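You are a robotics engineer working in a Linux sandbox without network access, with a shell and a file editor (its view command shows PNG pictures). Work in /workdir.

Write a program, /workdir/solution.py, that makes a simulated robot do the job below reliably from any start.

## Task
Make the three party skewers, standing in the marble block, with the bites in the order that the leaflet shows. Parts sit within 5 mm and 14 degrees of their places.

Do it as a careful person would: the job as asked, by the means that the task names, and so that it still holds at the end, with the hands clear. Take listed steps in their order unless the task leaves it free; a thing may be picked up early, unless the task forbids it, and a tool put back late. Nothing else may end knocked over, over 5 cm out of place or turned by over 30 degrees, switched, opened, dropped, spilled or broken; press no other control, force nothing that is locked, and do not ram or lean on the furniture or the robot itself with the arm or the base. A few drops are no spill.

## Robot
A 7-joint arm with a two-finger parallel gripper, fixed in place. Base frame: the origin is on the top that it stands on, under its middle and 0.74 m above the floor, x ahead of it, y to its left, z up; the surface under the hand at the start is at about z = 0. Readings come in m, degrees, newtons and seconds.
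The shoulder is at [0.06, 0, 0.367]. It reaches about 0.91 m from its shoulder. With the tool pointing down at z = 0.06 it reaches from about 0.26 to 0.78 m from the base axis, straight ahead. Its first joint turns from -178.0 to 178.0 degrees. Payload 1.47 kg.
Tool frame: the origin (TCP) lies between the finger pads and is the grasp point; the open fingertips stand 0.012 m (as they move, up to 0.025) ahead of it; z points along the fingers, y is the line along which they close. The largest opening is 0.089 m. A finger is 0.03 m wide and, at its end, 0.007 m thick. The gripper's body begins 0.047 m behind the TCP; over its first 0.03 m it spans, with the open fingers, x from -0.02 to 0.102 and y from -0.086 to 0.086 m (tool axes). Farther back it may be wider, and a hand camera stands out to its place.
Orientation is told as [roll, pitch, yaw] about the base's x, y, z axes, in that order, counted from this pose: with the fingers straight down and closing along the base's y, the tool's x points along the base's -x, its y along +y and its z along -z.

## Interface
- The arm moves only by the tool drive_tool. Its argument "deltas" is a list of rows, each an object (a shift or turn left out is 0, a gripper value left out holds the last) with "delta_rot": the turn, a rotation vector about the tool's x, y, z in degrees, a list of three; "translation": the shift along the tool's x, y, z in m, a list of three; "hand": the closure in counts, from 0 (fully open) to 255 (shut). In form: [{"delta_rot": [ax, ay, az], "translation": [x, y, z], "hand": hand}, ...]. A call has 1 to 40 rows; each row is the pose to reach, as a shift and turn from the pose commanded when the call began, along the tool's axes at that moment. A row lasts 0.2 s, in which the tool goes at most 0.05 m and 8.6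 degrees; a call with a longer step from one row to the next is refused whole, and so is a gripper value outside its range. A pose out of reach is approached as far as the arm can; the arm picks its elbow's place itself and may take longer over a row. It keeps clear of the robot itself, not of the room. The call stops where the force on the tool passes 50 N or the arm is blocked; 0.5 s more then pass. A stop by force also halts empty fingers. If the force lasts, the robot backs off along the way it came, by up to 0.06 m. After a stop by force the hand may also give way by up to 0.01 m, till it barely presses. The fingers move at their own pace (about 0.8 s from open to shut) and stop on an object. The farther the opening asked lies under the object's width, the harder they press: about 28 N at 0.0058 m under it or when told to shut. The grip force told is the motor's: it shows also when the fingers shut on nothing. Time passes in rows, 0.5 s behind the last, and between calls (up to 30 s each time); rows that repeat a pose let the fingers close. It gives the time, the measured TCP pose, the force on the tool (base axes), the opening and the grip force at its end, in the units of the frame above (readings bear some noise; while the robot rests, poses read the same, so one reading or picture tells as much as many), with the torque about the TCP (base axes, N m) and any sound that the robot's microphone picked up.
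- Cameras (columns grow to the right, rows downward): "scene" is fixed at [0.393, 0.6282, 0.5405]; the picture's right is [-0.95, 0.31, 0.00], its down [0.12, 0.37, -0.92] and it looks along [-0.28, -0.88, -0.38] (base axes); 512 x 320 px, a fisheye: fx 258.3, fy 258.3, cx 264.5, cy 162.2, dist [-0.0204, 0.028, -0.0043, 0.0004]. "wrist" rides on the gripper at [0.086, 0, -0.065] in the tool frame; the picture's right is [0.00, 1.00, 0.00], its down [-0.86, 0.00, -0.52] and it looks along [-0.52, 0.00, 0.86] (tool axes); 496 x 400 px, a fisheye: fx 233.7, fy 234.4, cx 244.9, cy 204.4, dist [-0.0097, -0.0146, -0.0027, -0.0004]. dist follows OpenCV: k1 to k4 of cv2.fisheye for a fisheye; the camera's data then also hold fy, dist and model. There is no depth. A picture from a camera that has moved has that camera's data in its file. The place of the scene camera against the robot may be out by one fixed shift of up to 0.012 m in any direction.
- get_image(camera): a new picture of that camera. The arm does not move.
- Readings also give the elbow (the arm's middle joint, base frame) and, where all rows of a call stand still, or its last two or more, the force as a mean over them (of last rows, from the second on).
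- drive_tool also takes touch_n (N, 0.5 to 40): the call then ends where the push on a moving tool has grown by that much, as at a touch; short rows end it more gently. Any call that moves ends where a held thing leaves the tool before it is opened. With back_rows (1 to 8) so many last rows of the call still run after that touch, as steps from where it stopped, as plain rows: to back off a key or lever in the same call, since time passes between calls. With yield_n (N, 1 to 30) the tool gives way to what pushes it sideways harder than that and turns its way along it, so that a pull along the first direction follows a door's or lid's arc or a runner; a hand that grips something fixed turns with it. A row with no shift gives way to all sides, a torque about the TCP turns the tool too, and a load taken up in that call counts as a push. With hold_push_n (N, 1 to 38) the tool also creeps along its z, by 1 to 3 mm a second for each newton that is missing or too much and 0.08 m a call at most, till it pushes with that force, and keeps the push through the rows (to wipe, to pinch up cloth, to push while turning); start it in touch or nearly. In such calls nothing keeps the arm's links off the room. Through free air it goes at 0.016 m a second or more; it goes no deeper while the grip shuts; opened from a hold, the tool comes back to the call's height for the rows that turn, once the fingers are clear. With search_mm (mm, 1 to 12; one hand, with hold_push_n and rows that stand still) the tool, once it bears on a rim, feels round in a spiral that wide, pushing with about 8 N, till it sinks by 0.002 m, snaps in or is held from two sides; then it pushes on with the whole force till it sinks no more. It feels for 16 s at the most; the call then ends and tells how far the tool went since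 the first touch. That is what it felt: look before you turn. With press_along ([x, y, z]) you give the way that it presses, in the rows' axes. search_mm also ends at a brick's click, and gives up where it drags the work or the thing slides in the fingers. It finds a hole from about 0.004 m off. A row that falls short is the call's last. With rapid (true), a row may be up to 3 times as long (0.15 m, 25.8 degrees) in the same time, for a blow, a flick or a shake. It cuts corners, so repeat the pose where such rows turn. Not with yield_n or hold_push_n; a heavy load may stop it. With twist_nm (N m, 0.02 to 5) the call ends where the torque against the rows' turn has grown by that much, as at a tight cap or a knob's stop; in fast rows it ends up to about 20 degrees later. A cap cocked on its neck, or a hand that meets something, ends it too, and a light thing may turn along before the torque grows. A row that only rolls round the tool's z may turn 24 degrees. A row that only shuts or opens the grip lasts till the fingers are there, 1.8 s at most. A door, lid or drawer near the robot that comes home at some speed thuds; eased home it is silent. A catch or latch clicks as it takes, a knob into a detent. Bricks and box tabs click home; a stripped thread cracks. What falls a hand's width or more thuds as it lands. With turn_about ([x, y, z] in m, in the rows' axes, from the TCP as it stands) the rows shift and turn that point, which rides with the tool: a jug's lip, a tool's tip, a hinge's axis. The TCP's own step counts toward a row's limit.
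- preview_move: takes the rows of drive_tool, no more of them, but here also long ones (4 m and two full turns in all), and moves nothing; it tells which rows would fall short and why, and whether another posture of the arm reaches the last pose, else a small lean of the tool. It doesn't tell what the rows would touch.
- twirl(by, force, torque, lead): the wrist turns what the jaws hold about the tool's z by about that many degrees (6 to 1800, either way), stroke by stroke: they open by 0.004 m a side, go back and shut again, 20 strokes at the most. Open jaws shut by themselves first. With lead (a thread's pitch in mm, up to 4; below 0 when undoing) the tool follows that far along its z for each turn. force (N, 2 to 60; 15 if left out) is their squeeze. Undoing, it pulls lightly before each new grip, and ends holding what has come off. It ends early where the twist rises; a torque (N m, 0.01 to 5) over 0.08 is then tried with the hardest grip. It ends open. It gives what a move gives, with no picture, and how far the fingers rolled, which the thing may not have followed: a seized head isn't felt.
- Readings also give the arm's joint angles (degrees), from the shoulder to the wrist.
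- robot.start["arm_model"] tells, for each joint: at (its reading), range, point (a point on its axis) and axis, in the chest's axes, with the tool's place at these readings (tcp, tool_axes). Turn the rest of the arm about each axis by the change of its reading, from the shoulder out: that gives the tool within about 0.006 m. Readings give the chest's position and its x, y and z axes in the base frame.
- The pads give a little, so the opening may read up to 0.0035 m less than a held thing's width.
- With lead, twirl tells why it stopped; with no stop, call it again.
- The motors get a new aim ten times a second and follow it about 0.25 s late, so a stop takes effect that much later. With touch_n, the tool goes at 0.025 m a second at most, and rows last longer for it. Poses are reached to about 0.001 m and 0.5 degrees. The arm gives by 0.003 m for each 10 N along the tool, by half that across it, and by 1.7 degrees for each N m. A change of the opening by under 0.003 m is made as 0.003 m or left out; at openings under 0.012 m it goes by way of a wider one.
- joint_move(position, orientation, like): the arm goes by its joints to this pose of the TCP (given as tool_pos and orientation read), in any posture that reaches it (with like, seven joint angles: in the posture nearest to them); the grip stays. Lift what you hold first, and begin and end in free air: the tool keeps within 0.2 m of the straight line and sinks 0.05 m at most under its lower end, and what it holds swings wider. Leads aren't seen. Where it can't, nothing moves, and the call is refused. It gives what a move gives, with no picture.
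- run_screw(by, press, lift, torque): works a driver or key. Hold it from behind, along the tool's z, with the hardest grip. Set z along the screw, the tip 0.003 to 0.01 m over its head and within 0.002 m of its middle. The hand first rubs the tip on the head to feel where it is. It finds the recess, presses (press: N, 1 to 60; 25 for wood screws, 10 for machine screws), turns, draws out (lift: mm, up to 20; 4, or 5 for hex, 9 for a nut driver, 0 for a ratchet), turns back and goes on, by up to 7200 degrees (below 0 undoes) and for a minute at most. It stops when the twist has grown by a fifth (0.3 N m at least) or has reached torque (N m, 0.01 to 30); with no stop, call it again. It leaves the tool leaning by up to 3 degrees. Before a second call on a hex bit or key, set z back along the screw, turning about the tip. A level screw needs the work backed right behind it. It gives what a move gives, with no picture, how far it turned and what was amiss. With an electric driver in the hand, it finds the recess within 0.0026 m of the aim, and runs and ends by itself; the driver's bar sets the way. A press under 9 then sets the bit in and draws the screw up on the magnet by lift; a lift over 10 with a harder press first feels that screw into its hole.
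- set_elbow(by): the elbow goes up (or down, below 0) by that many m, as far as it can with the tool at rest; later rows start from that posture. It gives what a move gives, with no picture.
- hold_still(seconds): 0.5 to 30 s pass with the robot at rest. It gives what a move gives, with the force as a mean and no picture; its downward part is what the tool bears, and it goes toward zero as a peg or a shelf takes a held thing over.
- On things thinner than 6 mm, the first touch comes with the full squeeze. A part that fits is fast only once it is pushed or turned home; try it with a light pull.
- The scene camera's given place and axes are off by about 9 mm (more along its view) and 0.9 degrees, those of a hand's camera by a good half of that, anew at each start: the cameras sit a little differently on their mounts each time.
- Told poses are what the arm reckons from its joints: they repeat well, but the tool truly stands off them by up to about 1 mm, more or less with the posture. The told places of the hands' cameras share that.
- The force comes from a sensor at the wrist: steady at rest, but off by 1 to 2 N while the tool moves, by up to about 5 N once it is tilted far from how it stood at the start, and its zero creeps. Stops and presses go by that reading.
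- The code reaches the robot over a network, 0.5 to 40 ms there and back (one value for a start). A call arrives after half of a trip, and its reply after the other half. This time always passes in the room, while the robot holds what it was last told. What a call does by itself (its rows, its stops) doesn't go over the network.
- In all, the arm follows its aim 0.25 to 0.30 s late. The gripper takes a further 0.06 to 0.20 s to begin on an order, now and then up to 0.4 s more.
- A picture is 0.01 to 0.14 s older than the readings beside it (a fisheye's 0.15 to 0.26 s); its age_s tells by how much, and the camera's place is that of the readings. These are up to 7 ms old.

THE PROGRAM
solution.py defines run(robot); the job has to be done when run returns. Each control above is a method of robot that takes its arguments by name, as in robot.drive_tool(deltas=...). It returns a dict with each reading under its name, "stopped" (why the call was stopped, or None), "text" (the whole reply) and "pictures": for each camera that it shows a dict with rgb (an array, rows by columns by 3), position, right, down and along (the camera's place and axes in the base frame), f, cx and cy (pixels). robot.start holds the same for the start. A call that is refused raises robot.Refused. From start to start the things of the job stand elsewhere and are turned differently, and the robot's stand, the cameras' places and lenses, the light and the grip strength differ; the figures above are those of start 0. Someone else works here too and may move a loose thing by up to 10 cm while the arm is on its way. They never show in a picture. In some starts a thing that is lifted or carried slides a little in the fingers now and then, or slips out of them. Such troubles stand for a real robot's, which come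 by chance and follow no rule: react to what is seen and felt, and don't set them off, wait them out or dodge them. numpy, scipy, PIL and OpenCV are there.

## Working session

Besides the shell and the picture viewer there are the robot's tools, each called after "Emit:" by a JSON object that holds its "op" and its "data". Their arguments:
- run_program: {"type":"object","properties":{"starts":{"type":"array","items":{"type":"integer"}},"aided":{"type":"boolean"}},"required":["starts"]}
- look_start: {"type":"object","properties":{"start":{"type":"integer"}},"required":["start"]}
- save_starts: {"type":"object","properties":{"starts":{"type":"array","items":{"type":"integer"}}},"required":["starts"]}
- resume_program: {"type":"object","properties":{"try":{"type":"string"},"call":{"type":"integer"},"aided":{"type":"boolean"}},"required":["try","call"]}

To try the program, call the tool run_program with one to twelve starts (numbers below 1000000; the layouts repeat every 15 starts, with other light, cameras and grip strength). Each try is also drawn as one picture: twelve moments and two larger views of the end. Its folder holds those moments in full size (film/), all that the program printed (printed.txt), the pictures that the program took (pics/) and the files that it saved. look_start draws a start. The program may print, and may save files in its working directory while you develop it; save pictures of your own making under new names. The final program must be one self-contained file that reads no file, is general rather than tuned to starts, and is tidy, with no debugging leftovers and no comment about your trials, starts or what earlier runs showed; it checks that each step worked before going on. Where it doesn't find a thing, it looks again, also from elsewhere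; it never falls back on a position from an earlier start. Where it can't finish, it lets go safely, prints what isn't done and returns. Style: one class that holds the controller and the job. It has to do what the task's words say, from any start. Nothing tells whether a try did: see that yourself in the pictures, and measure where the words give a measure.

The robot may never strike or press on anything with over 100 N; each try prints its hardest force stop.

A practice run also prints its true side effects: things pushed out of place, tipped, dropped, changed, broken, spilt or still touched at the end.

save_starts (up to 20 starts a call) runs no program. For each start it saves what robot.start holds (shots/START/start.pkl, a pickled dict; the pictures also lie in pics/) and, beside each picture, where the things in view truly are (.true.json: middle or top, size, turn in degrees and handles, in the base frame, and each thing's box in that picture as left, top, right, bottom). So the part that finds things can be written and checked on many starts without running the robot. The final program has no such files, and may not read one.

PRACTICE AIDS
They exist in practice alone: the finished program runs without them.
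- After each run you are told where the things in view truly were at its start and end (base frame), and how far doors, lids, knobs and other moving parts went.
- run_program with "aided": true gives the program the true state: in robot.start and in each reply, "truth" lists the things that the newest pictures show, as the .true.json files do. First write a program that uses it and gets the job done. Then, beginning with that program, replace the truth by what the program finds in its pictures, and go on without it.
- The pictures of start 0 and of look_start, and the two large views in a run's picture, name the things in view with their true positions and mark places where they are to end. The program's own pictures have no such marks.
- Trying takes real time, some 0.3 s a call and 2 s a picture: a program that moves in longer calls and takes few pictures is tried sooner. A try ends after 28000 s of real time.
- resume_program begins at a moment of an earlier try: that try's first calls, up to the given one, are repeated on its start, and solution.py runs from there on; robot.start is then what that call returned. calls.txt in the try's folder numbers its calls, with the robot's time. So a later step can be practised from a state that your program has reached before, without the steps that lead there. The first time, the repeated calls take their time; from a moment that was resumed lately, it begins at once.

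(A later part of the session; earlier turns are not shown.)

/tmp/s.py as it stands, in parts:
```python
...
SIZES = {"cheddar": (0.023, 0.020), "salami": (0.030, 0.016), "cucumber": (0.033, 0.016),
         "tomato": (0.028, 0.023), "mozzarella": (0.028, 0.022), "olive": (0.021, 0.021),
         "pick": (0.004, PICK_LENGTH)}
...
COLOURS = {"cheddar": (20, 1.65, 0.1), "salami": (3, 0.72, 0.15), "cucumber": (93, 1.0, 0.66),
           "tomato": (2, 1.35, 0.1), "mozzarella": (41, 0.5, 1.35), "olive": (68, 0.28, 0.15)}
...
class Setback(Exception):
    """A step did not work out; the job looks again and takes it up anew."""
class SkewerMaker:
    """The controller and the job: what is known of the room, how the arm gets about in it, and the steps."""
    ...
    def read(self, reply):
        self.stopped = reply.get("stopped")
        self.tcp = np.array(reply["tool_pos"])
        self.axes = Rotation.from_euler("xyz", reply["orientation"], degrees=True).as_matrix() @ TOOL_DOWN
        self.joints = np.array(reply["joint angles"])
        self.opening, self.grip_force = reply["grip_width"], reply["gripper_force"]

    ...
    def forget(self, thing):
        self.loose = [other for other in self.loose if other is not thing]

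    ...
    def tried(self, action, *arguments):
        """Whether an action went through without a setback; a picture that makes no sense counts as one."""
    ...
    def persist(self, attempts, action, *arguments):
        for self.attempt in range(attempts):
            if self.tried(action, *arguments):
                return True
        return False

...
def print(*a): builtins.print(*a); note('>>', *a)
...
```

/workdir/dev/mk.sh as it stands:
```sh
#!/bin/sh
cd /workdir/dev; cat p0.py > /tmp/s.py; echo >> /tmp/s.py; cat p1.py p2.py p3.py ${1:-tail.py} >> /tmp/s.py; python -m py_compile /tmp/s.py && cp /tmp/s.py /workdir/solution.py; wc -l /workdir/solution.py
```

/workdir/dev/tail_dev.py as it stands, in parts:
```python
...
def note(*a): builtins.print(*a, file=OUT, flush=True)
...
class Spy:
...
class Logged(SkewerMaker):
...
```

View /workdir/v/m.png

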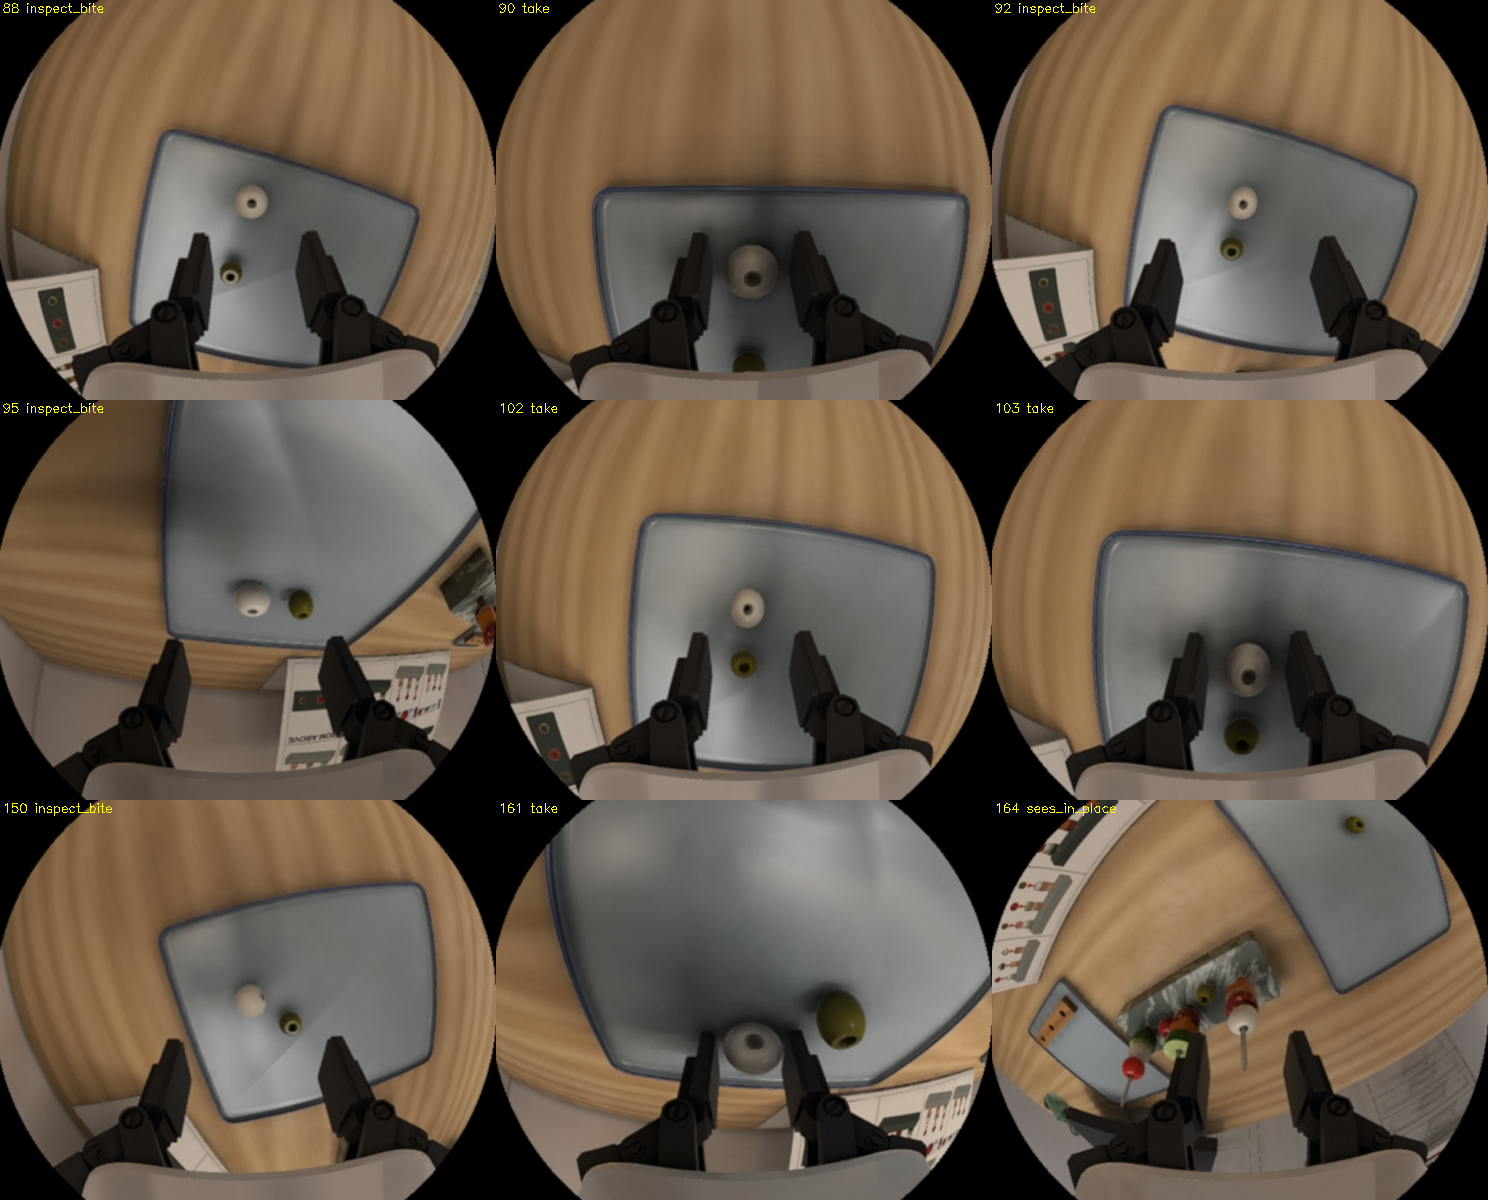

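```bash
cd /workdir/dev; cat x_slip.py; cat x_leg1.py; grep -l -i "broken" ../runs/*/*.txt 2>/dev/null | head; grep -h "   grip 0.0227" ../runs/*/out.txt | awk '{print $3, $4}' | sort | uniq -c | sort -k3 -n | awk '{printf "%s:%s/%s  ", $1,$2,$3} END {print ""}'
```

```text
class Slipper(Logged):
    """Test harness: opens the fingers in mid-carry, as a slip would."""
    def travel(self, goal):
        if self.held and sys._getframe(1).f_code.co_name=='place' and self.attempt==0 and self.held.kind in KINDS and self.rng.random()<CHANCE:
            stops=self.route(goal); pts=[self.joints]+stops; u=self.rng.uniform(0.0,0.8)*len(stops); k=int(u)
            for j in stops[:k]: self.swing(j)
            self.swing(pts[k]+(pts[k+1]-pts[k])*(u-k))
            d=self.forward(pts[k+1][None])[0][0]-self.tcp; d=d/length(d)*min(self.rng.uniform(0,0.02),length(d)/5)
            c=int(255*(1-(SIZES[self.held.kind][0]+0.008)/FULL_OPENING)); w=self.held.squeeze
            self.read(self.robot.drive_tool(deltas=[dict(translation=(self.aim_axes.T@d*k).tolist(),hand=c) for k in range(1,5)])); self.aim,self.aim_axes=self.tcp,self.axes
            note('DROP',self.held.kind,self.tcp); SkewerMaker.set_opening(self,w); self.read(self.robot.hold_still(seconds=1)); self.feel_grip()
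        Logged.travel(self, goal)
    def empty_hand(self): raise SystemExit
def run(robot):
    m=Slipper(Spy(robot)); m.log=[]; m.rng=np.random.default_rng(int(abs(m.tcp[0])*1e5))
    try: m.work()
    except SystemExit: print('ABORT')
    except Exception: note(traceback.format_exc()); raise
    finally: pickle.dump(m.log, open('log.pkl','wb')); note('END',m.robot.last['clock'],'cpu',time.process_time())
KINDS=list(SIZES); CHANCE=0.7; ATTEMPTS=6
def print(*a): note('>>',*a); a[0].startswith('Setb') or builtins.print(*a)
P=[{'position': [0.0767075292181672, 0.24809457165595777, 0.22430719025417614], 'orientation': [0.08822020023305523, 19.93661404842826, 29.84149416194216], 'like': [73.5, -24.1, 1.1, 157.4, 16.3, 62.1, -145.0]}]
def run(robot):
    t=robot.hold_still(seconds=0.5)['clock']
    for p in P:
        r=robot.joint_move(**p); print(r['clock']-t, r['text'][:300].replace('\n',' | ')); t=r['clock']
    print([(x['name'],x['centre'],x['yaw']) for x in robot.get_image(camera='scene')['truth'] if 'block' in x['name']])
1:0.0232/0.3  1:0.0232/0.6  1:0.0228/0.8  1:0.0228/1.3  1:0.0245/2.4  1:0.0244/3.4  2:0.0248/3.4  1:0.0244/3.5  1:0.0245/3.5  1:0.0245/3.6  1:0.0248/3.6  1:0.0252/3.6  1:0.0248/3.8  1:0.0244/3.9  1:0.0244/4.0  1:0.0245/4.0  1:0.0248/4.0  1:0.0245/4.1  1:0.0248/4.1  1:0.0248/4.2  1:0.0245/4.3  1:0.0244/4.4  1:0.0245/4.4  3:0.0248/4.4  1:0.0252/4.5  1:0.0245/4.6  1:0.0248/4.6  1:0.0252/4.6  1:0.0245/4.9  1:0.0249/4.9  1:0.0252/4.9  2:0.0248/4.9  1:0.0249/5.0  1:0.0247/5.1  1:0.0252/5.1  2:0.0252/5.2  1:0.0248/5.3  1:0.0251/5.3  1:0.0252/5.3  1:0.0253/5.3  1:0.0252/5.4  2:0.0248/5.4  1:0.0251/5.6  1:0.0252/5.6  1:0.026/5.6  1:0.0256/5.7  1:0.0257/5.7  1:0.026/5.7  2:0.0252/5.7  1:0.0248/5.8  1:0.0256/5.8  1:0.0253/5.9  1:0.026/5.9  1:0.0255/6.0  1:0.0256/6.1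  1:0.026/6.1  1:0.026/6.2  2:0.0257/6.2  1:0.026/6.3  1:0.0256/6.4  1:0.0256/6.5  1:0.0265/6.5  1:0.0255/6.6  1:0.0258/6.6  1:0.0255/6.7  1:0.0256/6.7  1:0.0248/6.8  1:0.0255/6.8  1:0.0256/6.8  1:0.0257/6.8  1:0.0256/7.0  2:0.0255/7.0  1:0.026/7.1  2:0.0255/7.1  1:0.024/7.2  1:0.0255/7.2  1:0.0256/7.2  1:0.0252/7.3  1:0.0255/7.3  1:0.0256/7.3  1:0.0257/7.4  1:0.026/7.4  2:0.0261/7.4  1:0.0252/7.5  1:0.0257/7.5  2:0.026/7.7  1:0.0256/7.8  1:0.0261/7.8  1:0.0253/7.9  1:0.0256/7.9  1:0.0258/7.9  1:0.0255/8.4  1:0.0259/8.4  1:0.0256/8.8  1:0.0258/8.8  1:0.0255/9.0  1:0.0255/9.1  1:0.0255/9.4  1:0.0256/9.4  1:0.0257/9.4  1:0.0257/9.5  1:0.0255/9.7  1:0.0257/9.7  1:0.0252/9.9  1:0.0252/10.2  
```

```bash
cd /workdir/dev; cat > x_dent.py <<'E'
import numpy as np
def run(robot):
    def say(tag,r):
        t=[x for x in robot.get_image(camera='wrist')['truth'] if 'mozz' in x['name'] and x['centre'][0]>0.6]
        print(tag,r['clock'],r['tool_pos'],r['grip_width'],r['gripper_force'],r['ft_force'],r.get('stopped'),[(x['centre'],x.get('size'),x.get('tilt'),x.get('yaw')) for x in t])
        return r
    c=int(round(255*(1-0.0227/0.0887)))
    r=say('close',robot.drive_tool(deltas=[{'hand':c}]))
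    print(r['text'])
    rows=[{'translation':[0,0,-0.012*k],'delta_rot':[0,0,0]} for k in range(1,6)]
    r=say('lift',robot.drive_tool(deltas=rows+rows[-1:]))
    print(r['text'])
    say('hold',robot.hold_still(seconds=1))
E
cp x_dent.py ../solution.py
```

```text
(no output)
```

Emit:
{"op": "resume_program", "data": {"try": "053_start40", "call": 398, "aided": true}}

```text
start 40: the program ran to its end; ended at 580 s after 6 calls; force stops 0; side effects: bite mozzarella0 broken; picture: runs/054_start40/film.png
truly, at the start (base frame, m): marble block middle [0.437, -0.067, 0.016], turned -51.0 degrees; party pick middle [0.301, 0.238, 0.074], turned -48.0 degrees; cucumber chunk middle [0.214, 0.08, 0.012], turned -48.0 degrees; mozzarella pearl middle [0.61, -0.267, 0.015], turned -46.0 degrees; pierced tomato middle [0.656, -0.315, 0.016], turned -46.0 degrees; queen olive middle [0.565, -0.219, 0.015], turned -46.0 degrees; party pick middle [0.341, 0.193, 0.074], turned -48.0 degrees; salami chunk middle [0.258, 0.031, 0.012], turned -48.0 degrees; cheddar cube middle [0.17, 0.129, 0.014], turned -48.0 degrees; cucumber chunk middle [0.322, 0.088, 0.012], turned -48.0 degrees; pierced tomato middle [0.63, -0.157, 0.016], turned -46.0 degrees; party pick middle [0.381, 0.149, 0.074], turned -48.0 degrees; cheddar cube middle [0.278, 0.137, 0.014], turned -48.0 degrees; salami chunk middle [0.234, 0.186, 0.012], turned -48.0 degrees; mozzarella pearl middle [0.721, -0.253, 0.015], turned -46.0 degrees; queen olive middle [0.675, -0.205, 0.015], turned -46.0 degrees
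truly, at the end (base frame, m): marble block middle [0.437, -0.067, 0.016], turned -51.0 degrees; cucumber chunk middle [0.437, -0.067, 0.092], turned -39.0 degrees; mozzarella pearl middle [0.393, -0.012, 0.075], turned -129.0 degrees; pierced tomato middle [0.393, -0.012, 0.098], turned -127.0 degrees; queen olive middle [0.467, -0.084, 0.043], turned 47.0 degrees; salami chunk middle [0.436, -0.067, 0.056], turned -31.0 degrees; cheddar cube middle [0.437, -0.067, 0.074], turned -51.0 degrees; cucumber chunk middle [0.393, -0.013, 0.056], turned 28.0 degrees; pierced tomato middle [0.412, -0.045, 0.044], turned -98.0 degrees; cheddar cube middle [0.481, -0.121, 0.058], turned -49.0 degrees; salami chunk middle [0.481, -0.121, 0.076], turned -127.0 degrees; mozzarella pearl middle [0.714, -0.246, 0.015], turned -48.0 degrees; queen olive middle [0.675, -0.205, 0.015], turned -46.0 degrees; bite tray middle [0.643, -0.237, 0.006], turned -46.0 degrees; party skewers leaflet middle [0.647, 0.139, 0.133], turned -41.0 degrees
close 577.1 [0.7202, -0.2513, 0.0357] 0.0237 15.6 [-0.4, -0.3, 2.1] None [([0.721, -0.253, 0.015], [0.028, 0.028, 0.022], 0, -46.0)]
clock: 577.1
tool_pos: [0.7202, -0.2513, 0.0357]
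orientation: [-0.1, 29.9, 134.8]
ft_force: [-0.4, -0.3, 2.1]
mean force: [-0.23, -0.25, 0.78]
wrist_torque: [0.0, -0.02, 0.02]
grip_width: 0.0237
gripper_force: 15.6
joint angles: [-10.5, 60.7, -12.9, 86.5, -25.6, 8.1, 55.4]
elbow: [0.334, -0.0628, 0.4661]
joints allow a turn about the tool's z of: [180.0, -250.0]
chest position: [-0.0, 0.0, 0.367]
chest axes: [[1.0, 0.0, 0.0001], [0.0, 1.0, 0.0], [-0.0001, 0.0, 1.0]]
lift 578.4 [0.7047, -0.2361, 0.0716] 0.0228 0.0 [-0.1, -0.6, -0.6] stopped in row 4: the held thing left the tool; the commanded pose is now the measured one [([0.714, -0.246, 0.015], [0.028, 0.028, 0.022], 0, -48.0)]
clock: 578.4
tool_pos: [0.7047, -0.2361, 0.0716]
orientation: [-0.2, 30.0, 134.7]
ft_force: [-0.1, -0.6, -0.6]
wrist_torque: [0.04, -0.04, 0.03]
grip_width: 0.0228
gripper_force: 0.0
joint angles: [-7.7, 52.7, -14.5, 95.2, -26.2, 7.6, 56.4]
elbow: [0.3201, -0.0488, 0.504]
joints allow a turn about the tool's z of: [180.0, -260.0]
chest position: [-0.0, 0.0, 0.367]
chest axes: [[1.0, 0.0, 0.0], [0.0, 1.0, 0.0], [0.0, 0.0, 1.0]]
stopped in row 4: the held thing left the tool; the commanded pose is now the measured one
hold 579.9 [0.7048, -0.236, 0.0717] 0.0228 0.0 [0.0, -0.3, -0.7] None [([0.714, -0.246, 0.015], [0.028, 0.028, 0.022], 0, -48.0)]
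```

```bash
cd /workdir/dev; grep -l "gripper_force" e*.py m*.py t[0-9].py a*.py x_*.py; ls ../runs | head -40; for r in ../runs/00[1-9]_*; do echo == $r; grep -i -m12 "grip\|force" $r/printed.txt | cut -c1-160; done | head -120
```

```text
a1.py
a2.py
x_dent.py
002_start5
003_start12
004_start0
005_start0
006_start0
007_start0
010_start10
011_start10
012_start19
012_start2
012_start31
012_start33
012_start6
012_start8
013_start31
014_start0
014_start12
014_start3
014_start5
015_start0
015_start12
015_start3
015_start5
016_start0
016_start12
016_start3
016_start5
017_start105
017_start106
017_start107
017_start108
017_start109
017_start110
017_start111
017_start112
017_start114
017_start116
017_start118
017_start119
018_start0
== ../runs/002_start5
== ../runs/003_start12
== ../runs/004_start0
ft_force: [-0.1, 0.2, 0.5]
grip_width: 0.0887
gripper_force: 0.0
dict_keys(['stopped', 'text', 'clock', 'tool_pos', 'orientation', 'ft_force', 'wrist_torque', 'grip_width', 'gripper_force', 'joint angles', 'elbow', "joints al
grip 100 t 28.8 [0.3594, 0.2012, 0.2496] [-0.1, -0.1, -14.8] err None F [0.3, 0.2, 0.0] T [-0.02, 0.04, 0.01] w 0.0541 0.1 J [28.4, -14.9, 5.6, 146.0, 1.7, 48.9
grip 170 t 30.0 [0.3594, 0.2012, 0.2495] [-0.2, -0.1, -14.8] err None F [0.3, 0.0, -0.1] T [0.0, 0.04, 0.01] w 0.0299 0.1 J [28.4, -14.9, 5.6, 146.0, 1.7, 48.9,
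grip 200 t 31.0 [0.3594, 0.2012, 0.2495] [-0.2, -0.1, -14.8] err None F [0.1, -0.1, -0.1] T [0.01, 0.01, 0.0] w 0.0189 0.0 J [28.4, -14.9, 5.6, 146.0, 1.7, 48.9
grip 255 t 32.2 [0.3594, 0.2011, 0.2495] [-0.2, -0.1, -14.8] err None F [0.1, 0.1, 0.1] T [-0.02, 0.01, 0.0] w 0.0 22.2 J [28.4, -14.9, 5.6, 146.0, 1.7, 48.9, -
== ../runs/005_start0
== ../runs/006_start0
grip 255 t 11.2 [0.3939, 0.5573, 0.1158] [0.2, 0.2, -90.2] err None F [-0.3, 0.4, 0.0] T [-0.03, 0.06, 0.01] w 0.0041 25.0 J [62.8, 49.8, -5.1, 79.2, 4.9, 51.0,
down 0.040 t 20.7 [0.2717, 0.2893, 0.1191] [0.0, 0.1, -89.7] err None F [-1.2, 0.3, 0.0] T [-0.04, 0.07, 0.0] w 0.0036 25.5 J [63.0, 5.7, -8.8, 152.1, 2.5, 22.2
ft_force: [-2.8, -1.3, 9.1]
mean force: [-2.1, -0.13, 7.65]
grip_width: 0.0036
gripper_force: 25.3
grip 169 t 39.5 [0.2721, 0.2906, 0.1129] [-0.3, 0.3, -90.4] err None F [-0.2, -0.1, -0.5] T [0.01, -0.03, 0.01] w 0.0299 0.0 J [61.0, 7.2, -6.8, 151.8, 3.4, 21.
grip 255 t 48.1 [0.3813, 0.5795, 0.2176] [-2.6, 27.4, -11.1] err None F [0.0, 0.2, -0.3] T [-0.03, 0.01, 0.02] w 0.0 22.7 J [51.3, 74.3, 5.2, 18.9, 18.7, 101.1,
ft_force: [-0.3, 0.3, 0.2]
mean force: [0.01, 0.23, -0.15]
grip_width: 0.0
gripper_force: 22.5
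== ../runs/007_start0
grip 192 t 49.2 [0.3061, 0.6101, 0.0343] [-0.2, 29.7, -87.8] err None F [-0.1, 0.1, -0.3] T [0.0, -0.01, 0.02] w 0.0228 2.3 J [57.9, 54.4, 14.0, 97.6, 46.7, 3.6
grip 149 t 64.7 [0.2674, 0.2895, 0.0773] [0.0, 30.0, 168.7] err None F [0.1, 0.2, 0.1] T [-0.02, 0.05, -0.02] w 0.0367 0.0 J [62.9, 16.1, 0.3, 148.7, -78.6, 29.
grip_width: 0.0367
gripper_force: 0.0
grip 177 t 75.1 [0.224, 0.5466, 0.0304] [0.0, 0.0, -120.0] err None F [0.4, 0.3, 0.2] T [-0.04, 0.07, 0.0] w 0.0292 5.5 J [72.7, 46.9, 0.6, 101.6, -1.0, 31.5, 1
down 0.062 t 85.9 [0.274, 0.2892, 0.1015] [0.3, -0.2, 169.0] err None F [0.0, -0.3, 1.0] T [-0.04, 0.1, 0.0] w 0.0292 5.8 J [51.3, 9.6, 2.0, 151.4, -0.7, 19.4, 
grip 129 t 86.9 [0.274, 0.2891, 0.1015] [0.3, -0.2, 169.0] err None F [0.4, 0.0, -0.2] T [0.0, 0.06, 0.01] w 0.044 0.1 J [51.3, 9.6, 2.0, 151.4, -0.7, 19.4, 64.
grip_width: 0.044
gripper_force: 0.1
grip 192 t 96.9 [0.3417, 0.0166, 0.0308] [0.0, -0.3, 179.8] err None F [0.6, 0.3, 0.0] T [-0.03, 0.07, 0.0] w 0.0257 12.0 J [3.3, 20.0, 0.0, 163.3, -0.1, -3.1, 
down 0.035 t 103.7 [0.2752, 0.2877, 0.1743] [0.2, -0.2, 169.1] err None F [0.4, -0.1, -0.1] T [0.01, 0.06, 0.01] w 0.0257 12.0 J [50.2, -4.5, 3.1, 150.7, 0.6, 3
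grip 134 t 104.7 [0.2752, 0.2877, 0.1743] [0.2, -0.2, 169.1] err None F [0.4, -0.1, -0.1] T [0.01, 0.05, 0.01] w 0.0423 0.1 J [50.2, -4.4, 3.1, 150.7, 0.6, 34.0grep: ../runs/002_start5/printed.txt: No such file or directory
grep: ../runs/003_start12/printed.txt: No such file or directory
```

```bash
cd /workdir/dev; cat > x_dent.py <<'E'
import numpy as np
def run(robot):
    def say(tag,r):
        print(tag,r['clock'],r['tool_pos'],r['grip_width'],r['gripper_force'],r['ft_force'],r.get('stopped'))
        return r
    def op(w): return robot.drive_tool(deltas=[{'hand':int(round(255*(1-w/0.0887)))}])
    say('start',robot.hold_still(seconds=0.5))
    for w in (0.028,0.027,0.026,0.025,0.0243,0.0236,0.0227,0.0227,0.0227):
        say('close %.4f'%w,op(w)); say('   hold',robot.hold_still(seconds=1)); op(0.042)
E
cp x_dent.py ../solution.py
```

```text
(no output)
```

Emit:
{"op": "resume_program", "data": {"try": "053_start40", "call": 398}}

```text
start 40: the program ran to its end; ended at 610 s after 28 calls; force stops 0; side effects: none; picture: runs/055_start40/film.png
truly, at the start (base frame, m): marble block middle [0.437, -0.067, 0.016], turned -51.0 degrees; party pick middle [0.301, 0.238, 0.074], turned -48.0 degrees; cucumber chunk middle [0.214, 0.08, 0.012], turned -48.0 degrees; mozzarella pearl middle [0.61, -0.267, 0.015], turned -46.0 degrees; pierced tomato middle [0.656, -0.315, 0.016], turned -46.0 degrees; queen olive middle [0.565, -0.219, 0.015], turned -46.0 degrees; party pick middle [0.341, 0.193, 0.074], turned -48.0 degrees; salami chunk middle [0.258, 0.031, 0.012], turned -48.0 degrees; cheddar cube middle [0.17, 0.129, 0.014], turned -48.0 degrees; cucumber chunk middle [0.322, 0.088, 0.012], turned -48.0 degrees; pierced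 tomato middle [0.63, -0.157, 0.016], turned -46.0 degrees; party pick middle [0.381, 0.149, 0.074], turned -48.0 degrees; cheddar cube middle [0.278, 0.137, 0.014], turned -48.0 degrees; salami chunk middle [0.234, 0.186, 0.012], turned -48.0 degrees; mozzarella pearl middle [0.721, -0.253, 0.015], turned -46.0 degrees; queen olive middle [0.675, -0.205, 0.015], turned -46.0 degrees
truly, at the end (base frame, m): marble block middle [0.437, -0.067, 0.016], turned -51.0 degrees; cucumber chunk middle [0.437, -0.067, 0.092], turned -39.0 degrees; mozzarella pearl middle [0.393, -0.012, 0.075], turned -129.0 degrees; pierced tomato middle [0.393, -0.012, 0.098], turned -127.0 degrees; queen olive middle [0.467, -0.084, 0.043], turned 47.0 degrees; salami chunk middle [0.436, -0.067, 0.056], turned -31.0 degrees; cheddar cube middle [0.437, -0.067, 0.074], turned -51.0 degrees; cucumber chunk middle [0.393, -0.013, 0.056], turned 28.0 degrees; pierced tomato middle [0.412, -0.045, 0.044], turned -98.0 degrees; cheddar cube middle [0.481, -0.121, 0.058], turned -49.0 degrees; salami chunk middle [0.481, -0.121, 0.076], turned -127.0 degrees; mozzarella pearl middle [0.721, -0.253, 0.015], turned -46.0 degrees; queen olive middle [0.675, -0.205, 0.014], turned -46.0 degrees; bite tray middle [0.643, -0.236, 0.005], turned -46.0 degrees; party skewers leaflet middle [0.647, 0.139, 0.133], turned -41.0 degrees
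start 576.4 [0.7201, -0.2513, 0.0351] 0.042 0.0 [0.0, -0.4, -0.3] None
close 0.0280 577.5 [0.7204, -0.2511, 0.0356] 0.028 0.7 [0.5, -0.2, 0.3] None
   hold 579.0 [0.7203, -0.2512, 0.0356] 0.028 0.2 [0.9, -0.1, 1.1] None
close 0.0270 581.3 [0.7202, -0.251, 0.0357] 0.0272 0.6 [-0.3, -0.2, 0.0] None
   hold 582.8 [0.7202, -0.251, 0.0356] 0.0272 0.3 [-0.4, 0.0, 0.3] None
close 0.0260 585.1 [0.7203, -0.2509, 0.0358] 0.0267 1.3 [0.2, -0.3, 0.0] None
   hold 586.6 [0.7202, -0.2509, 0.0358] 0.0267 1.2 [0.2, -0.6, 0.2] None
close 0.0250 588.6 [0.7203, -0.2506, 0.0356] 0.0265 3.2 [0.0, -0.4, -0.2] None
   hold 590.2 [0.7203, -0.2507, 0.0356] 0.0265 3.5 [0.3, -0.4, 0.2] None
close 0.0243 592.4 [0.7202, -0.2507, 0.0356] 0.0265 3.4 [0.3, -0.3, 0.0] None
   hold 593.9 [0.7201, -0.2507, 0.0356] 0.0265 2.9 [0.6, -0.5, 0.3] None
close 0.0236 596.0 [0.7201, -0.2504, 0.0356] 0.026 4.7 [0.3, -0.4, -0.1] None
   hold 597.5 [0.7201, -0.2504, 0.0356] 0.026 4.3 [0.4, -0.5, 0.1] None
close 0.0227 599.8 [0.7202, -0.2508, 0.0356] 0.0256 7.2 [0.4, -0.6, 0.2] None
   hold 601.3 [0.7202, -0.2508, 0.0356] 0.0256 7.2 [0.5, -0.6, 0.8] None
close 0.0227 603.6 [0.7203, -0.2512, 0.0359] 0.026 6.1 [0.0, -0.4, 1.5] None
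   hold 605.1 [0.7203, -0.2512, 0.0359] 0.026 6.1 [0.5, -0.7, 2.0] None
close 0.0227 607.4 [0.7203, -0.2506, 0.0357] 0.026 5.4 [0.1, -0.4, 0.0] None
   hold 608.9 [0.7203, -0.2507, 0.0357] 0.026 5.8 [0.3, -0.6, 0.1] None
```

```bash
cd /workdir/dev; cat > x_dent.py <<'E'
import numpy as np
def run(robot):
    def op(w): return robot.drive_tool(deltas=[{'hand':int(round(255*(1-w/0.0887)))}])
    for seq in ((0.028,0.0227),(0.031,0.0227),(0.0245,),(0.0227,)):
        out=[]
        for k in range(24):
            t=op(0.042)['clock']
            for w in seq: r=op(w)
            h=robot.hold_still(seconds=0.5)
            out.append('%.1f/%.1f>%.1f/%.1f'%(r['grip_width']*1e3,r['gripper_force'],h['grip_width']*1e3,h['gripper_force']))
        print(seq,' '.join(out))
    op(0.042)
E
cp x_dent.py ../solution.py
```

```text
(no output)
```

Emit:
{"op": "resume_program", "data": {"try": "053_start40", "call": 398}}

```text
start 40: the program ran to its end; ended at 937 s after 337 calls; force stops 0; side effects: bite mozzarella0 broken; picture: runs/056_start40/film.png
truly, at the start (base frame, m): marble block middle [0.437, -0.067, 0.016], turned -51.0 degrees; party pick middle [0.301, 0.238, 0.074], turned -48.0 degrees; cucumber chunk middle [0.214, 0.08, 0.012], turned -48.0 degrees; mozzarella pearl middle [0.61, -0.267, 0.015], turned -46.0 degrees; pierced tomato middle [0.656, -0.315, 0.016], turned -46.0 degrees; queen olive middle [0.565, -0.219, 0.015], turned -46.0 degrees; party pick middle [0.341, 0.193, 0.074], turned -48.0 degrees; salami chunk middle [0.258, 0.031, 0.012], turned -48.0 degrees; cheddar cube middle [0.17, 0.129, 0.014], turned -48.0 degrees; cucumber chunk middle [0.322, 0.088, 0.012], turned -48.0 degrees; pierced tomato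 middle [0.63, -0.157, 0.016], turned -46.0 degrees; party pick middle [0.381, 0.149, 0.074], turned -48.0 degrees; cheddar cube middle [0.278, 0.137, 0.014], turned -48.0 degrees; salami chunk middle [0.234, 0.186, 0.012], turned -48.0 degrees; mozzarella pearl middle [0.721, -0.253, 0.015], turned -46.0 degrees; queen olive middle [0.675, -0.205, 0.015], turned -46.0 degrees
truly, at the end (base frame, m): marble block middle [0.437, -0.067, 0.016], turned -51.0 degrees; cucumber chunk middle [0.437, -0.067, 0.092], turned -39.0 degrees; mozzarella pearl middle [0.393, -0.012, 0.075], turned -129.0 degrees; pierced tomato middle [0.393, -0.012, 0.098], turned -127.0 degrees; queen olive middle [0.467, -0.084, 0.043], turned 47.0 degrees; salami chunk middle [0.436, -0.067, 0.056], turned -31.0 degrees; cheddar cube middle [0.437, -0.067, 0.074], turned -51.0 degrees; cucumber chunk middle [0.393, -0.013, 0.056], turned 28.0 degrees; pierced tomato middle [0.412, -0.045, 0.044], turned -98.0 degrees; cheddar cube middle [0.481, -0.121, 0.058], turned -49.0 degrees; salami chunk middle [0.481, -0.121, 0.076], turned -127.0 degrees; mozzarella pearl middle [0.722, -0.254, 0.015], turned -61.0 degrees; queen olive middle [0.677, -0.205, 0.014], turned -46.0 degrees; bite tray middle [0.646, -0.236, 0.005], turned -46.0 degrees; party skewers leaflet middle [0.647, 0.139, 0.133], turned -41.0 degrees
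(0.028, 0.0227) 24.8/3.7>24.4/9.6 24.4/3.8>24.4/4.6 24.4/3.0>24.4/3.0 23.2/14.2>24.4/2.8 24.4/0.0>22.8/0.6 22.8/0.1>22.8/0.1 22.8/0.1>22.8/0.0 22.8/0.0>22.8/0.0 22.8/0.6>22.8/0.3 22.8/0.8>22.8/0.2 22.8/0.3>22.8/0.4 22.8/0.5>22.8/0.1 22.0/2.5>22.0/2.7 22.0/2.5>22.0/2.7 22.0/2.4>22.0/2.7 22.0/2.7>22.0/3.5 22.4/0.2>22.4/0.0 22.8/0.9>22.8/0.8 22.0/2.9>22.0/2.8 22.0/2.4>22.0/2.8 22.8/0.8>22.8/0.2 22.8/0.0>22.8/0.1 22.8/0.0>22.8/0.1 22.8/0.0>22.8/0.0
(0.031, 0.0227) 22.8/0.0>22.8/0.0 22.4/1.2>22.4/1.2 22.8/0.9>22.8/0.8 22.8/0.1>22.8/1.0 22.8/0.2>22.8/0.0 22.8/0.1>22.8/0.1 22.8/0.1>22.8/0.0 22.8/0.1>22.8/0.1 22.8/0.0>22.8/0.1 22.8/0.1>22.8/0.0 22.8/0.1>22.8/0.1 22.8/0.0>22.8/0.1 22.8/0.1>22.8/0.1 22.8/0.1>22.8/0.0 23.7/0.2>23.7/0.0 22.8/0.5>22.8/0.7 22.8/0.2>22.8/0.1 22.8/0.5>22.8/0.3 22.8/0.0>22.8/0.1 22.8/0.1>22.8/0.0 22.8/0.1>22.8/0.3 22.8/0.1>22.8/0.0 22.8/0.0>22.8/0.2 22.8/0.2>22.8/0.0
(0.0245,) 23.9/0.2>23.9/0.2 23.9/0.1>23.9/0.1 23.9/0.0>23.9/0.0 23.9/0.1>23.9/0.0 23.9/0.0>23.9/0.0 23.9/0.1>23.9/0.1 23.9/0.0>23.9/0.1 23.9/0.3>23.9/0.1 23.9/0.1>23.9/0.1 23.9/0.0>23.9/0.0 23.9/0.0>23.9/0.0 23.9/0.4>23.9/0.5 23.9/0.1>23.9/0.0 23.9/0.0>23.9/0.1 23.9/0.1>23.9/0.1 24.4/0.0>24.4/0.0 24.4/0.0>24.4/0.0 23.9/0.0>23.9/0.2 24.4/0.6>24.4/0.8 24.4/0.7>24.4/0.2 24.4/0.1>24.4/0.2 24.4/0.1>24.4/0.0 24.4/0.1>24.4/0.1 24.4/0.0>24.4/0.1
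(0.0227,) 22.4/0.0>22.4/0.1 22.4/0.0>22.4/0.0 22.4/0.0>22.4/0.0 22.4/0.1>22.4/0.1 22.4/0.0>22.4/0.0 22.4/0.0>22.4/0.0 22.4/0.1>22.4/0.0 22.4/0.0>22.4/0.0 22.4/0.0>22.4/0.2 22.4/0.0>22.4/0.0 22.4/0.1>22.4/0.5 22.4/0.0>22.4/0.1 22.4/0.1>22.4/0.2 22.4/0.0>22.4/0.0 22.4/0.0>22.4/0.0 22.4/0.1>22.4/0.1 22.4/0.0>22.4/0.0 22.4/0.0>22.4/0.0 22.4/0.0>22.4/0.0 22.4/0.1>22.4/0.0 22.4/0.1>22.4/0.1 22.4/0.1>22.4/0.3 22.4/0.1>22.4/0.0 22.4/0.4>22.4/0.8
```

```bash
cd /workdir/dev; cat tail_dev.py > tail_g.py; cat >> tail_g.py <<'E'

class Squeezer(Logged):
    def set_opening(self,w):
        f=sys._getframe(1)
        if f.f_code.co_name=='take' and w==f.f_locals['plan'].squeeze:
            kind=f.f_locals['kind']; op=lambda w: SkewerMaker.set_opening(self,w); W=SIZES[kind][0]; dead=0
            note('KIND',kind,'lean %.0f'%np.degrees(np.arcsin(self.axes[2,0])))
            for d in (2.0,2.7,3.4,4.1,4.8,5.5,6.2,7.3,9,12):
                out=[]; n=0
                for k in range(5):
                    op(W-d/1000); a=(self.opening*1e3,self.grip_force); self.read(self.robot.hold_still(seconds=0.5))
                    out.append('%.1f/%.1f>%.1f/%.1f'%(*a,self.opening*1e3,self.grip_force)); n+=self.grip_force<1 and self.opening<W-d/1000+0.0005
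                    op(f.f_locals['plan'].opening)
                note('  D %.1f ask %.1f '%(d,W*1e3-d),' '.join(out))
                if n>=3 and d>3: break
            self.forget(f.f_locals['thing'])
            raise Setback('tested')
        SkewerMaker.set_opening(self,w)
    def search(self,kind):
        if not self.recipe or not hasattr(self,'go'): Logged.search(self,kind)
    def work(self):
        self.persist(4,self.survey); self.go=1
        for kind in COLOURS: self.tried(self.take,kind,1)
def print(*a): note('>>',*a)
def run(robot):
    m=Squeezer(Spy(robot)); m.log=[]
    try: m.work()
    except Exception: note(traceback.format_exc()); raise
E
./mk.sh tail_g.py
```

```text
1806 /workdir/solution.py
```

Emit:
{"op": "run_program", "data": {"starts": [40,3,21]}}

```text
start 40: the program ran to its end; ended at 765 s after 661 calls; force stops 0; side effects: bite mozzarella1 broken; picture: runs/057_start40/film.png
truly, at the start (base frame, m): marble block middle [0.437, -0.067, 0.016], turned -51.0 degrees; party pick middle [0.301, 0.238, 0.074], turned -48.0 degrees; cucumber chunk middle [0.214, 0.08, 0.012], turned -48.0 degrees; mozzarella pearl middle [0.61, -0.267, 0.015], turned -46.0 degrees; pierced tomato middle [0.656, -0.315, 0.016], turned -46.0 degrees; queen olive middle [0.565, -0.219, 0.015], turned -46.0 degrees; party pick middle [0.341, 0.193, 0.074], turned -48.0 degrees; salami chunk middle [0.258, 0.031, 0.012], turned -48.0 degrees; cheddar cube middle [0.17, 0.129, 0.014], turned -48.0 degrees; cucumber chunk middle [0.322, 0.088, 0.012], turned -48.0 degrees; pierced tomato middle [0.63, -0.157, 0.016], turned -46.0 degrees; party pick middle [0.381, 0.149, 0.074], turned -48.0 degrees; cheddar cube middle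 [0.278, 0.137, 0.014], turned -48.0 degrees; salami chunk middle [0.234, 0.186, 0.012], turned -48.0 degrees; mozzarella pearl middle [0.721, -0.253, 0.015], turned -46.0 degrees; queen olive middle [0.675, -0.205, 0.015], turned -46.0 degrees
truly, at the end (base frame, m): marble block middle [0.437, -0.067, 0.016], turned -51.0 degrees; cucumber chunk middle [0.214, 0.08, 0.012], turned -48.0 degrees; mozzarella pearl middle [0.608, -0.266, 0.015], turned -53.0 degrees; pierced tomato middle [0.657, -0.314, 0.016], turned -46.0 degrees; queen olive middle [0.563, -0.219, 0.015], turned -52.0 degrees; salami chunk middle [0.258, 0.032, 0.012], turned -38.0 degrees; cheddar cube middle [0.17, 0.129, 0.014], turned -48.0 degrees; pierced tomato middle [0.629, -0.156, 0.016], turned -38.0 degrees; mozzarella pearl middle [0.722, -0.252, 0.015], turned -46.0 degrees; queen olive middle [0.676, -0.205, 0.015], turned -46.0 degrees; bite tray middle [0.644, -0.235, 0.006], turned -46.0 degrees; party skewers leaflet middle [0.647, 0.139, 0.133], turned -41.0 degrees; pick tray middle [0.266, 0.127, 0.009], turned -48.0 degrees

start 3: the program ran to its end; ended at 1084 s after 909 calls; force stops 0; side effects: bite tomato0 broken; bite olive1 broken; picture: runs/057_start3/film.png
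truly, at the start (base frame, m): marble block middle [0.439, 0.077, 0.016], turned -141.0 degrees; party pick middle [0.74, 0.205, 0.074], turned -145.0 degrees; cucumber chunk middle [0.594, 0.31, 0.012], turned -145.0 degrees; mozzarella pearl middle [0.249, -0.095, 0.015], turned -134.0 degrees; pierced tomato middle [0.203, -0.142, 0.016], turned -134.0 degrees; queen olive middle [0.295, -0.047, 0.015], turned -134.0 degrees; party pick middle [0.69, 0.171, 0.074], turned -145.0 degrees; salami chunk middle [0.539, 0.273, 0.012], turned -145.0 degrees; cheddar cube middle [0.648, 0.348, 0.014], turned -145.0 degrees; cucumber chunk middle [0.588, 0.203, 0.012], turned -145.0 degrees; pierced tomato middle [0.359, -0.11, 0.016], turned -134.0 degrees; party pick middle [0.641, 0.136, 0.074], turned -145.0 degrees; cheddar cube middle [0.642, 0.24, 0.014], turned -145.0 degrees; salami chunk middle [0.696, 0.278, 0.012], turned -145.0 degrees; mozzarella pearl middle [0.267, -0.205, 0.015], turned -134.0 degrees; queen olive middle [0.313, -0.157, 0.015], turned -134.0 degrees
truly, at the end (base frame, m): marble block middle [0.439, 0.077, 0.016], turned -141.0 degrees; party pick middle [0.74, 0.205, 0.074], turned -145.0 degrees; cucumber chunk middle [0.594, 0.31, 0.012], turned -145.0 degrees; mozzarella pearl middle [0.246, -0.094, 0.015], turned -126.0 degrees; pierced tomato middle [0.203, -0.142, 0.016], turned -134.0 degrees; queen olive middle [0.291, -0.047, 0.015], turned -127.0 degrees; party pick middle [0.69, 0.171, 0.074], turned -145.0 degrees; salami chunk middle [0.539, 0.273, 0.012], turned -144.0 degrees; cheddar cube middle [0.648, 0.348, 0.014], turned -145.0 degrees; cucumber chunk middle [0.59, 0.205, 0.012], turned -137.0 degrees; pierced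 tomato middle [0.359, -0.11, 0.016], turned -134.0 degrees; party pick middle [0.641, 0.136, 0.074], turned -145.0 degrees; cheddar cube middle [0.641, 0.241, 0.014], turned -146.0 degrees; salami chunk middle [0.669, 0.307, 0.012], turned -153.0 degrees; mozzarella pearl middle [0.267, -0.205, 0.015], turned -134.0 degrees; queen olive middle [0.313, -0.157, 0.015], turned -134.0 degrees

start 21: the program ran to its end; ended at 1204 s after 1011 calls; force stops 0; side effects: none; picture: runs/057_start21/film.png
truly, at the start (base frame, m): marble block middle [0.456, 0.28, 0.016], turned -7.0 degrees; party pick middle [0.142, 0.394, 0.074], turned 2.0 degrees; cucumber chunk middle [0.206, 0.225, 0.012], turned 2.0 degrees; mozzarella pearl middle [0.701, 0.24, 0.015], turned -3.0 degrees; pierced tomato middle [0.767, 0.237, 0.016], turned -3.0 degrees; queen olive middle [0.635, 0.244, 0.015], turned -3.0 degrees; party pick middle [0.201, 0.395, 0.074], turned 2.0 degrees; salami chunk middle [0.272, 0.227, 0.012], turned 2.0 degrees; cheddar cube middle [0.14, 0.224, 0.014], turned 2.0 degrees; cucumber chunk middle [0.27, 0.312, 0.012], turned 2.0 degrees; pierced tomato middle [0.64, 0.334, 0.016], turned -3.0 degrees; party pick middle [0.261, 0.397, 0.074], turned 2.0 degrees; cheddar cube middle [0.204, 0.31, 0.014], turned 2.0 degrees; salami chunk middle [0.138, 0.309, 0.012], turned 2.0 degrees; mozzarella pearl middle [0.772, 0.327, 0.015], turned -3.0 degrees; queen olive middle [0.706, 0.33, 0.015], turned -3.0 degrees
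truly, at the end (base frame, m): marble block middle [0.456, 0.28, 0.016], turned -7.0 degrees; party pick middle [0.141, 0.394, 0.074], turned 2.0 degrees; cucumber chunk middle [0.206, 0.225, 0.012], turned 2.0 degrees; mozzarella pearl middle [0.7, 0.241, 0.015], turned -7.0 degrees; pierced tomato middle [0.767, 0.237, 0.016], turned -3.0 degrees; queen olive middle [0.634, 0.244, 0.015], turned -8.0 degrees; party pick middle [0.201, 0.395, 0.074], turned 2.0 degrees; salami chunk middle [0.27, 0.227, 0.012], turned 7.0 degrees; cheddar cube middle [0.14, 0.224, 0.014], turned 2.0 degrees; cucumber chunk middle [0.268, 0.312, 0.012], turned 3.0 degrees; pierced tomato middle [0.641, 0.333, 0.016], turned 0.0 degrees; party pick middle [0.261, 0.397, 0.074], turned 2.0 degrees; cheddar cube middle [0.203, 0.31, 0.014], turned 2.0 degrees; salami chunk middle [0.138, 0.308, 0.012], turned 2.0 degrees; mozzarella pearl middle [0.772, 0.327, 0.015], turned -3.0 degrees; queen olive middle [0.706, 0.33, 0.015], turned -3.0 degrees
```

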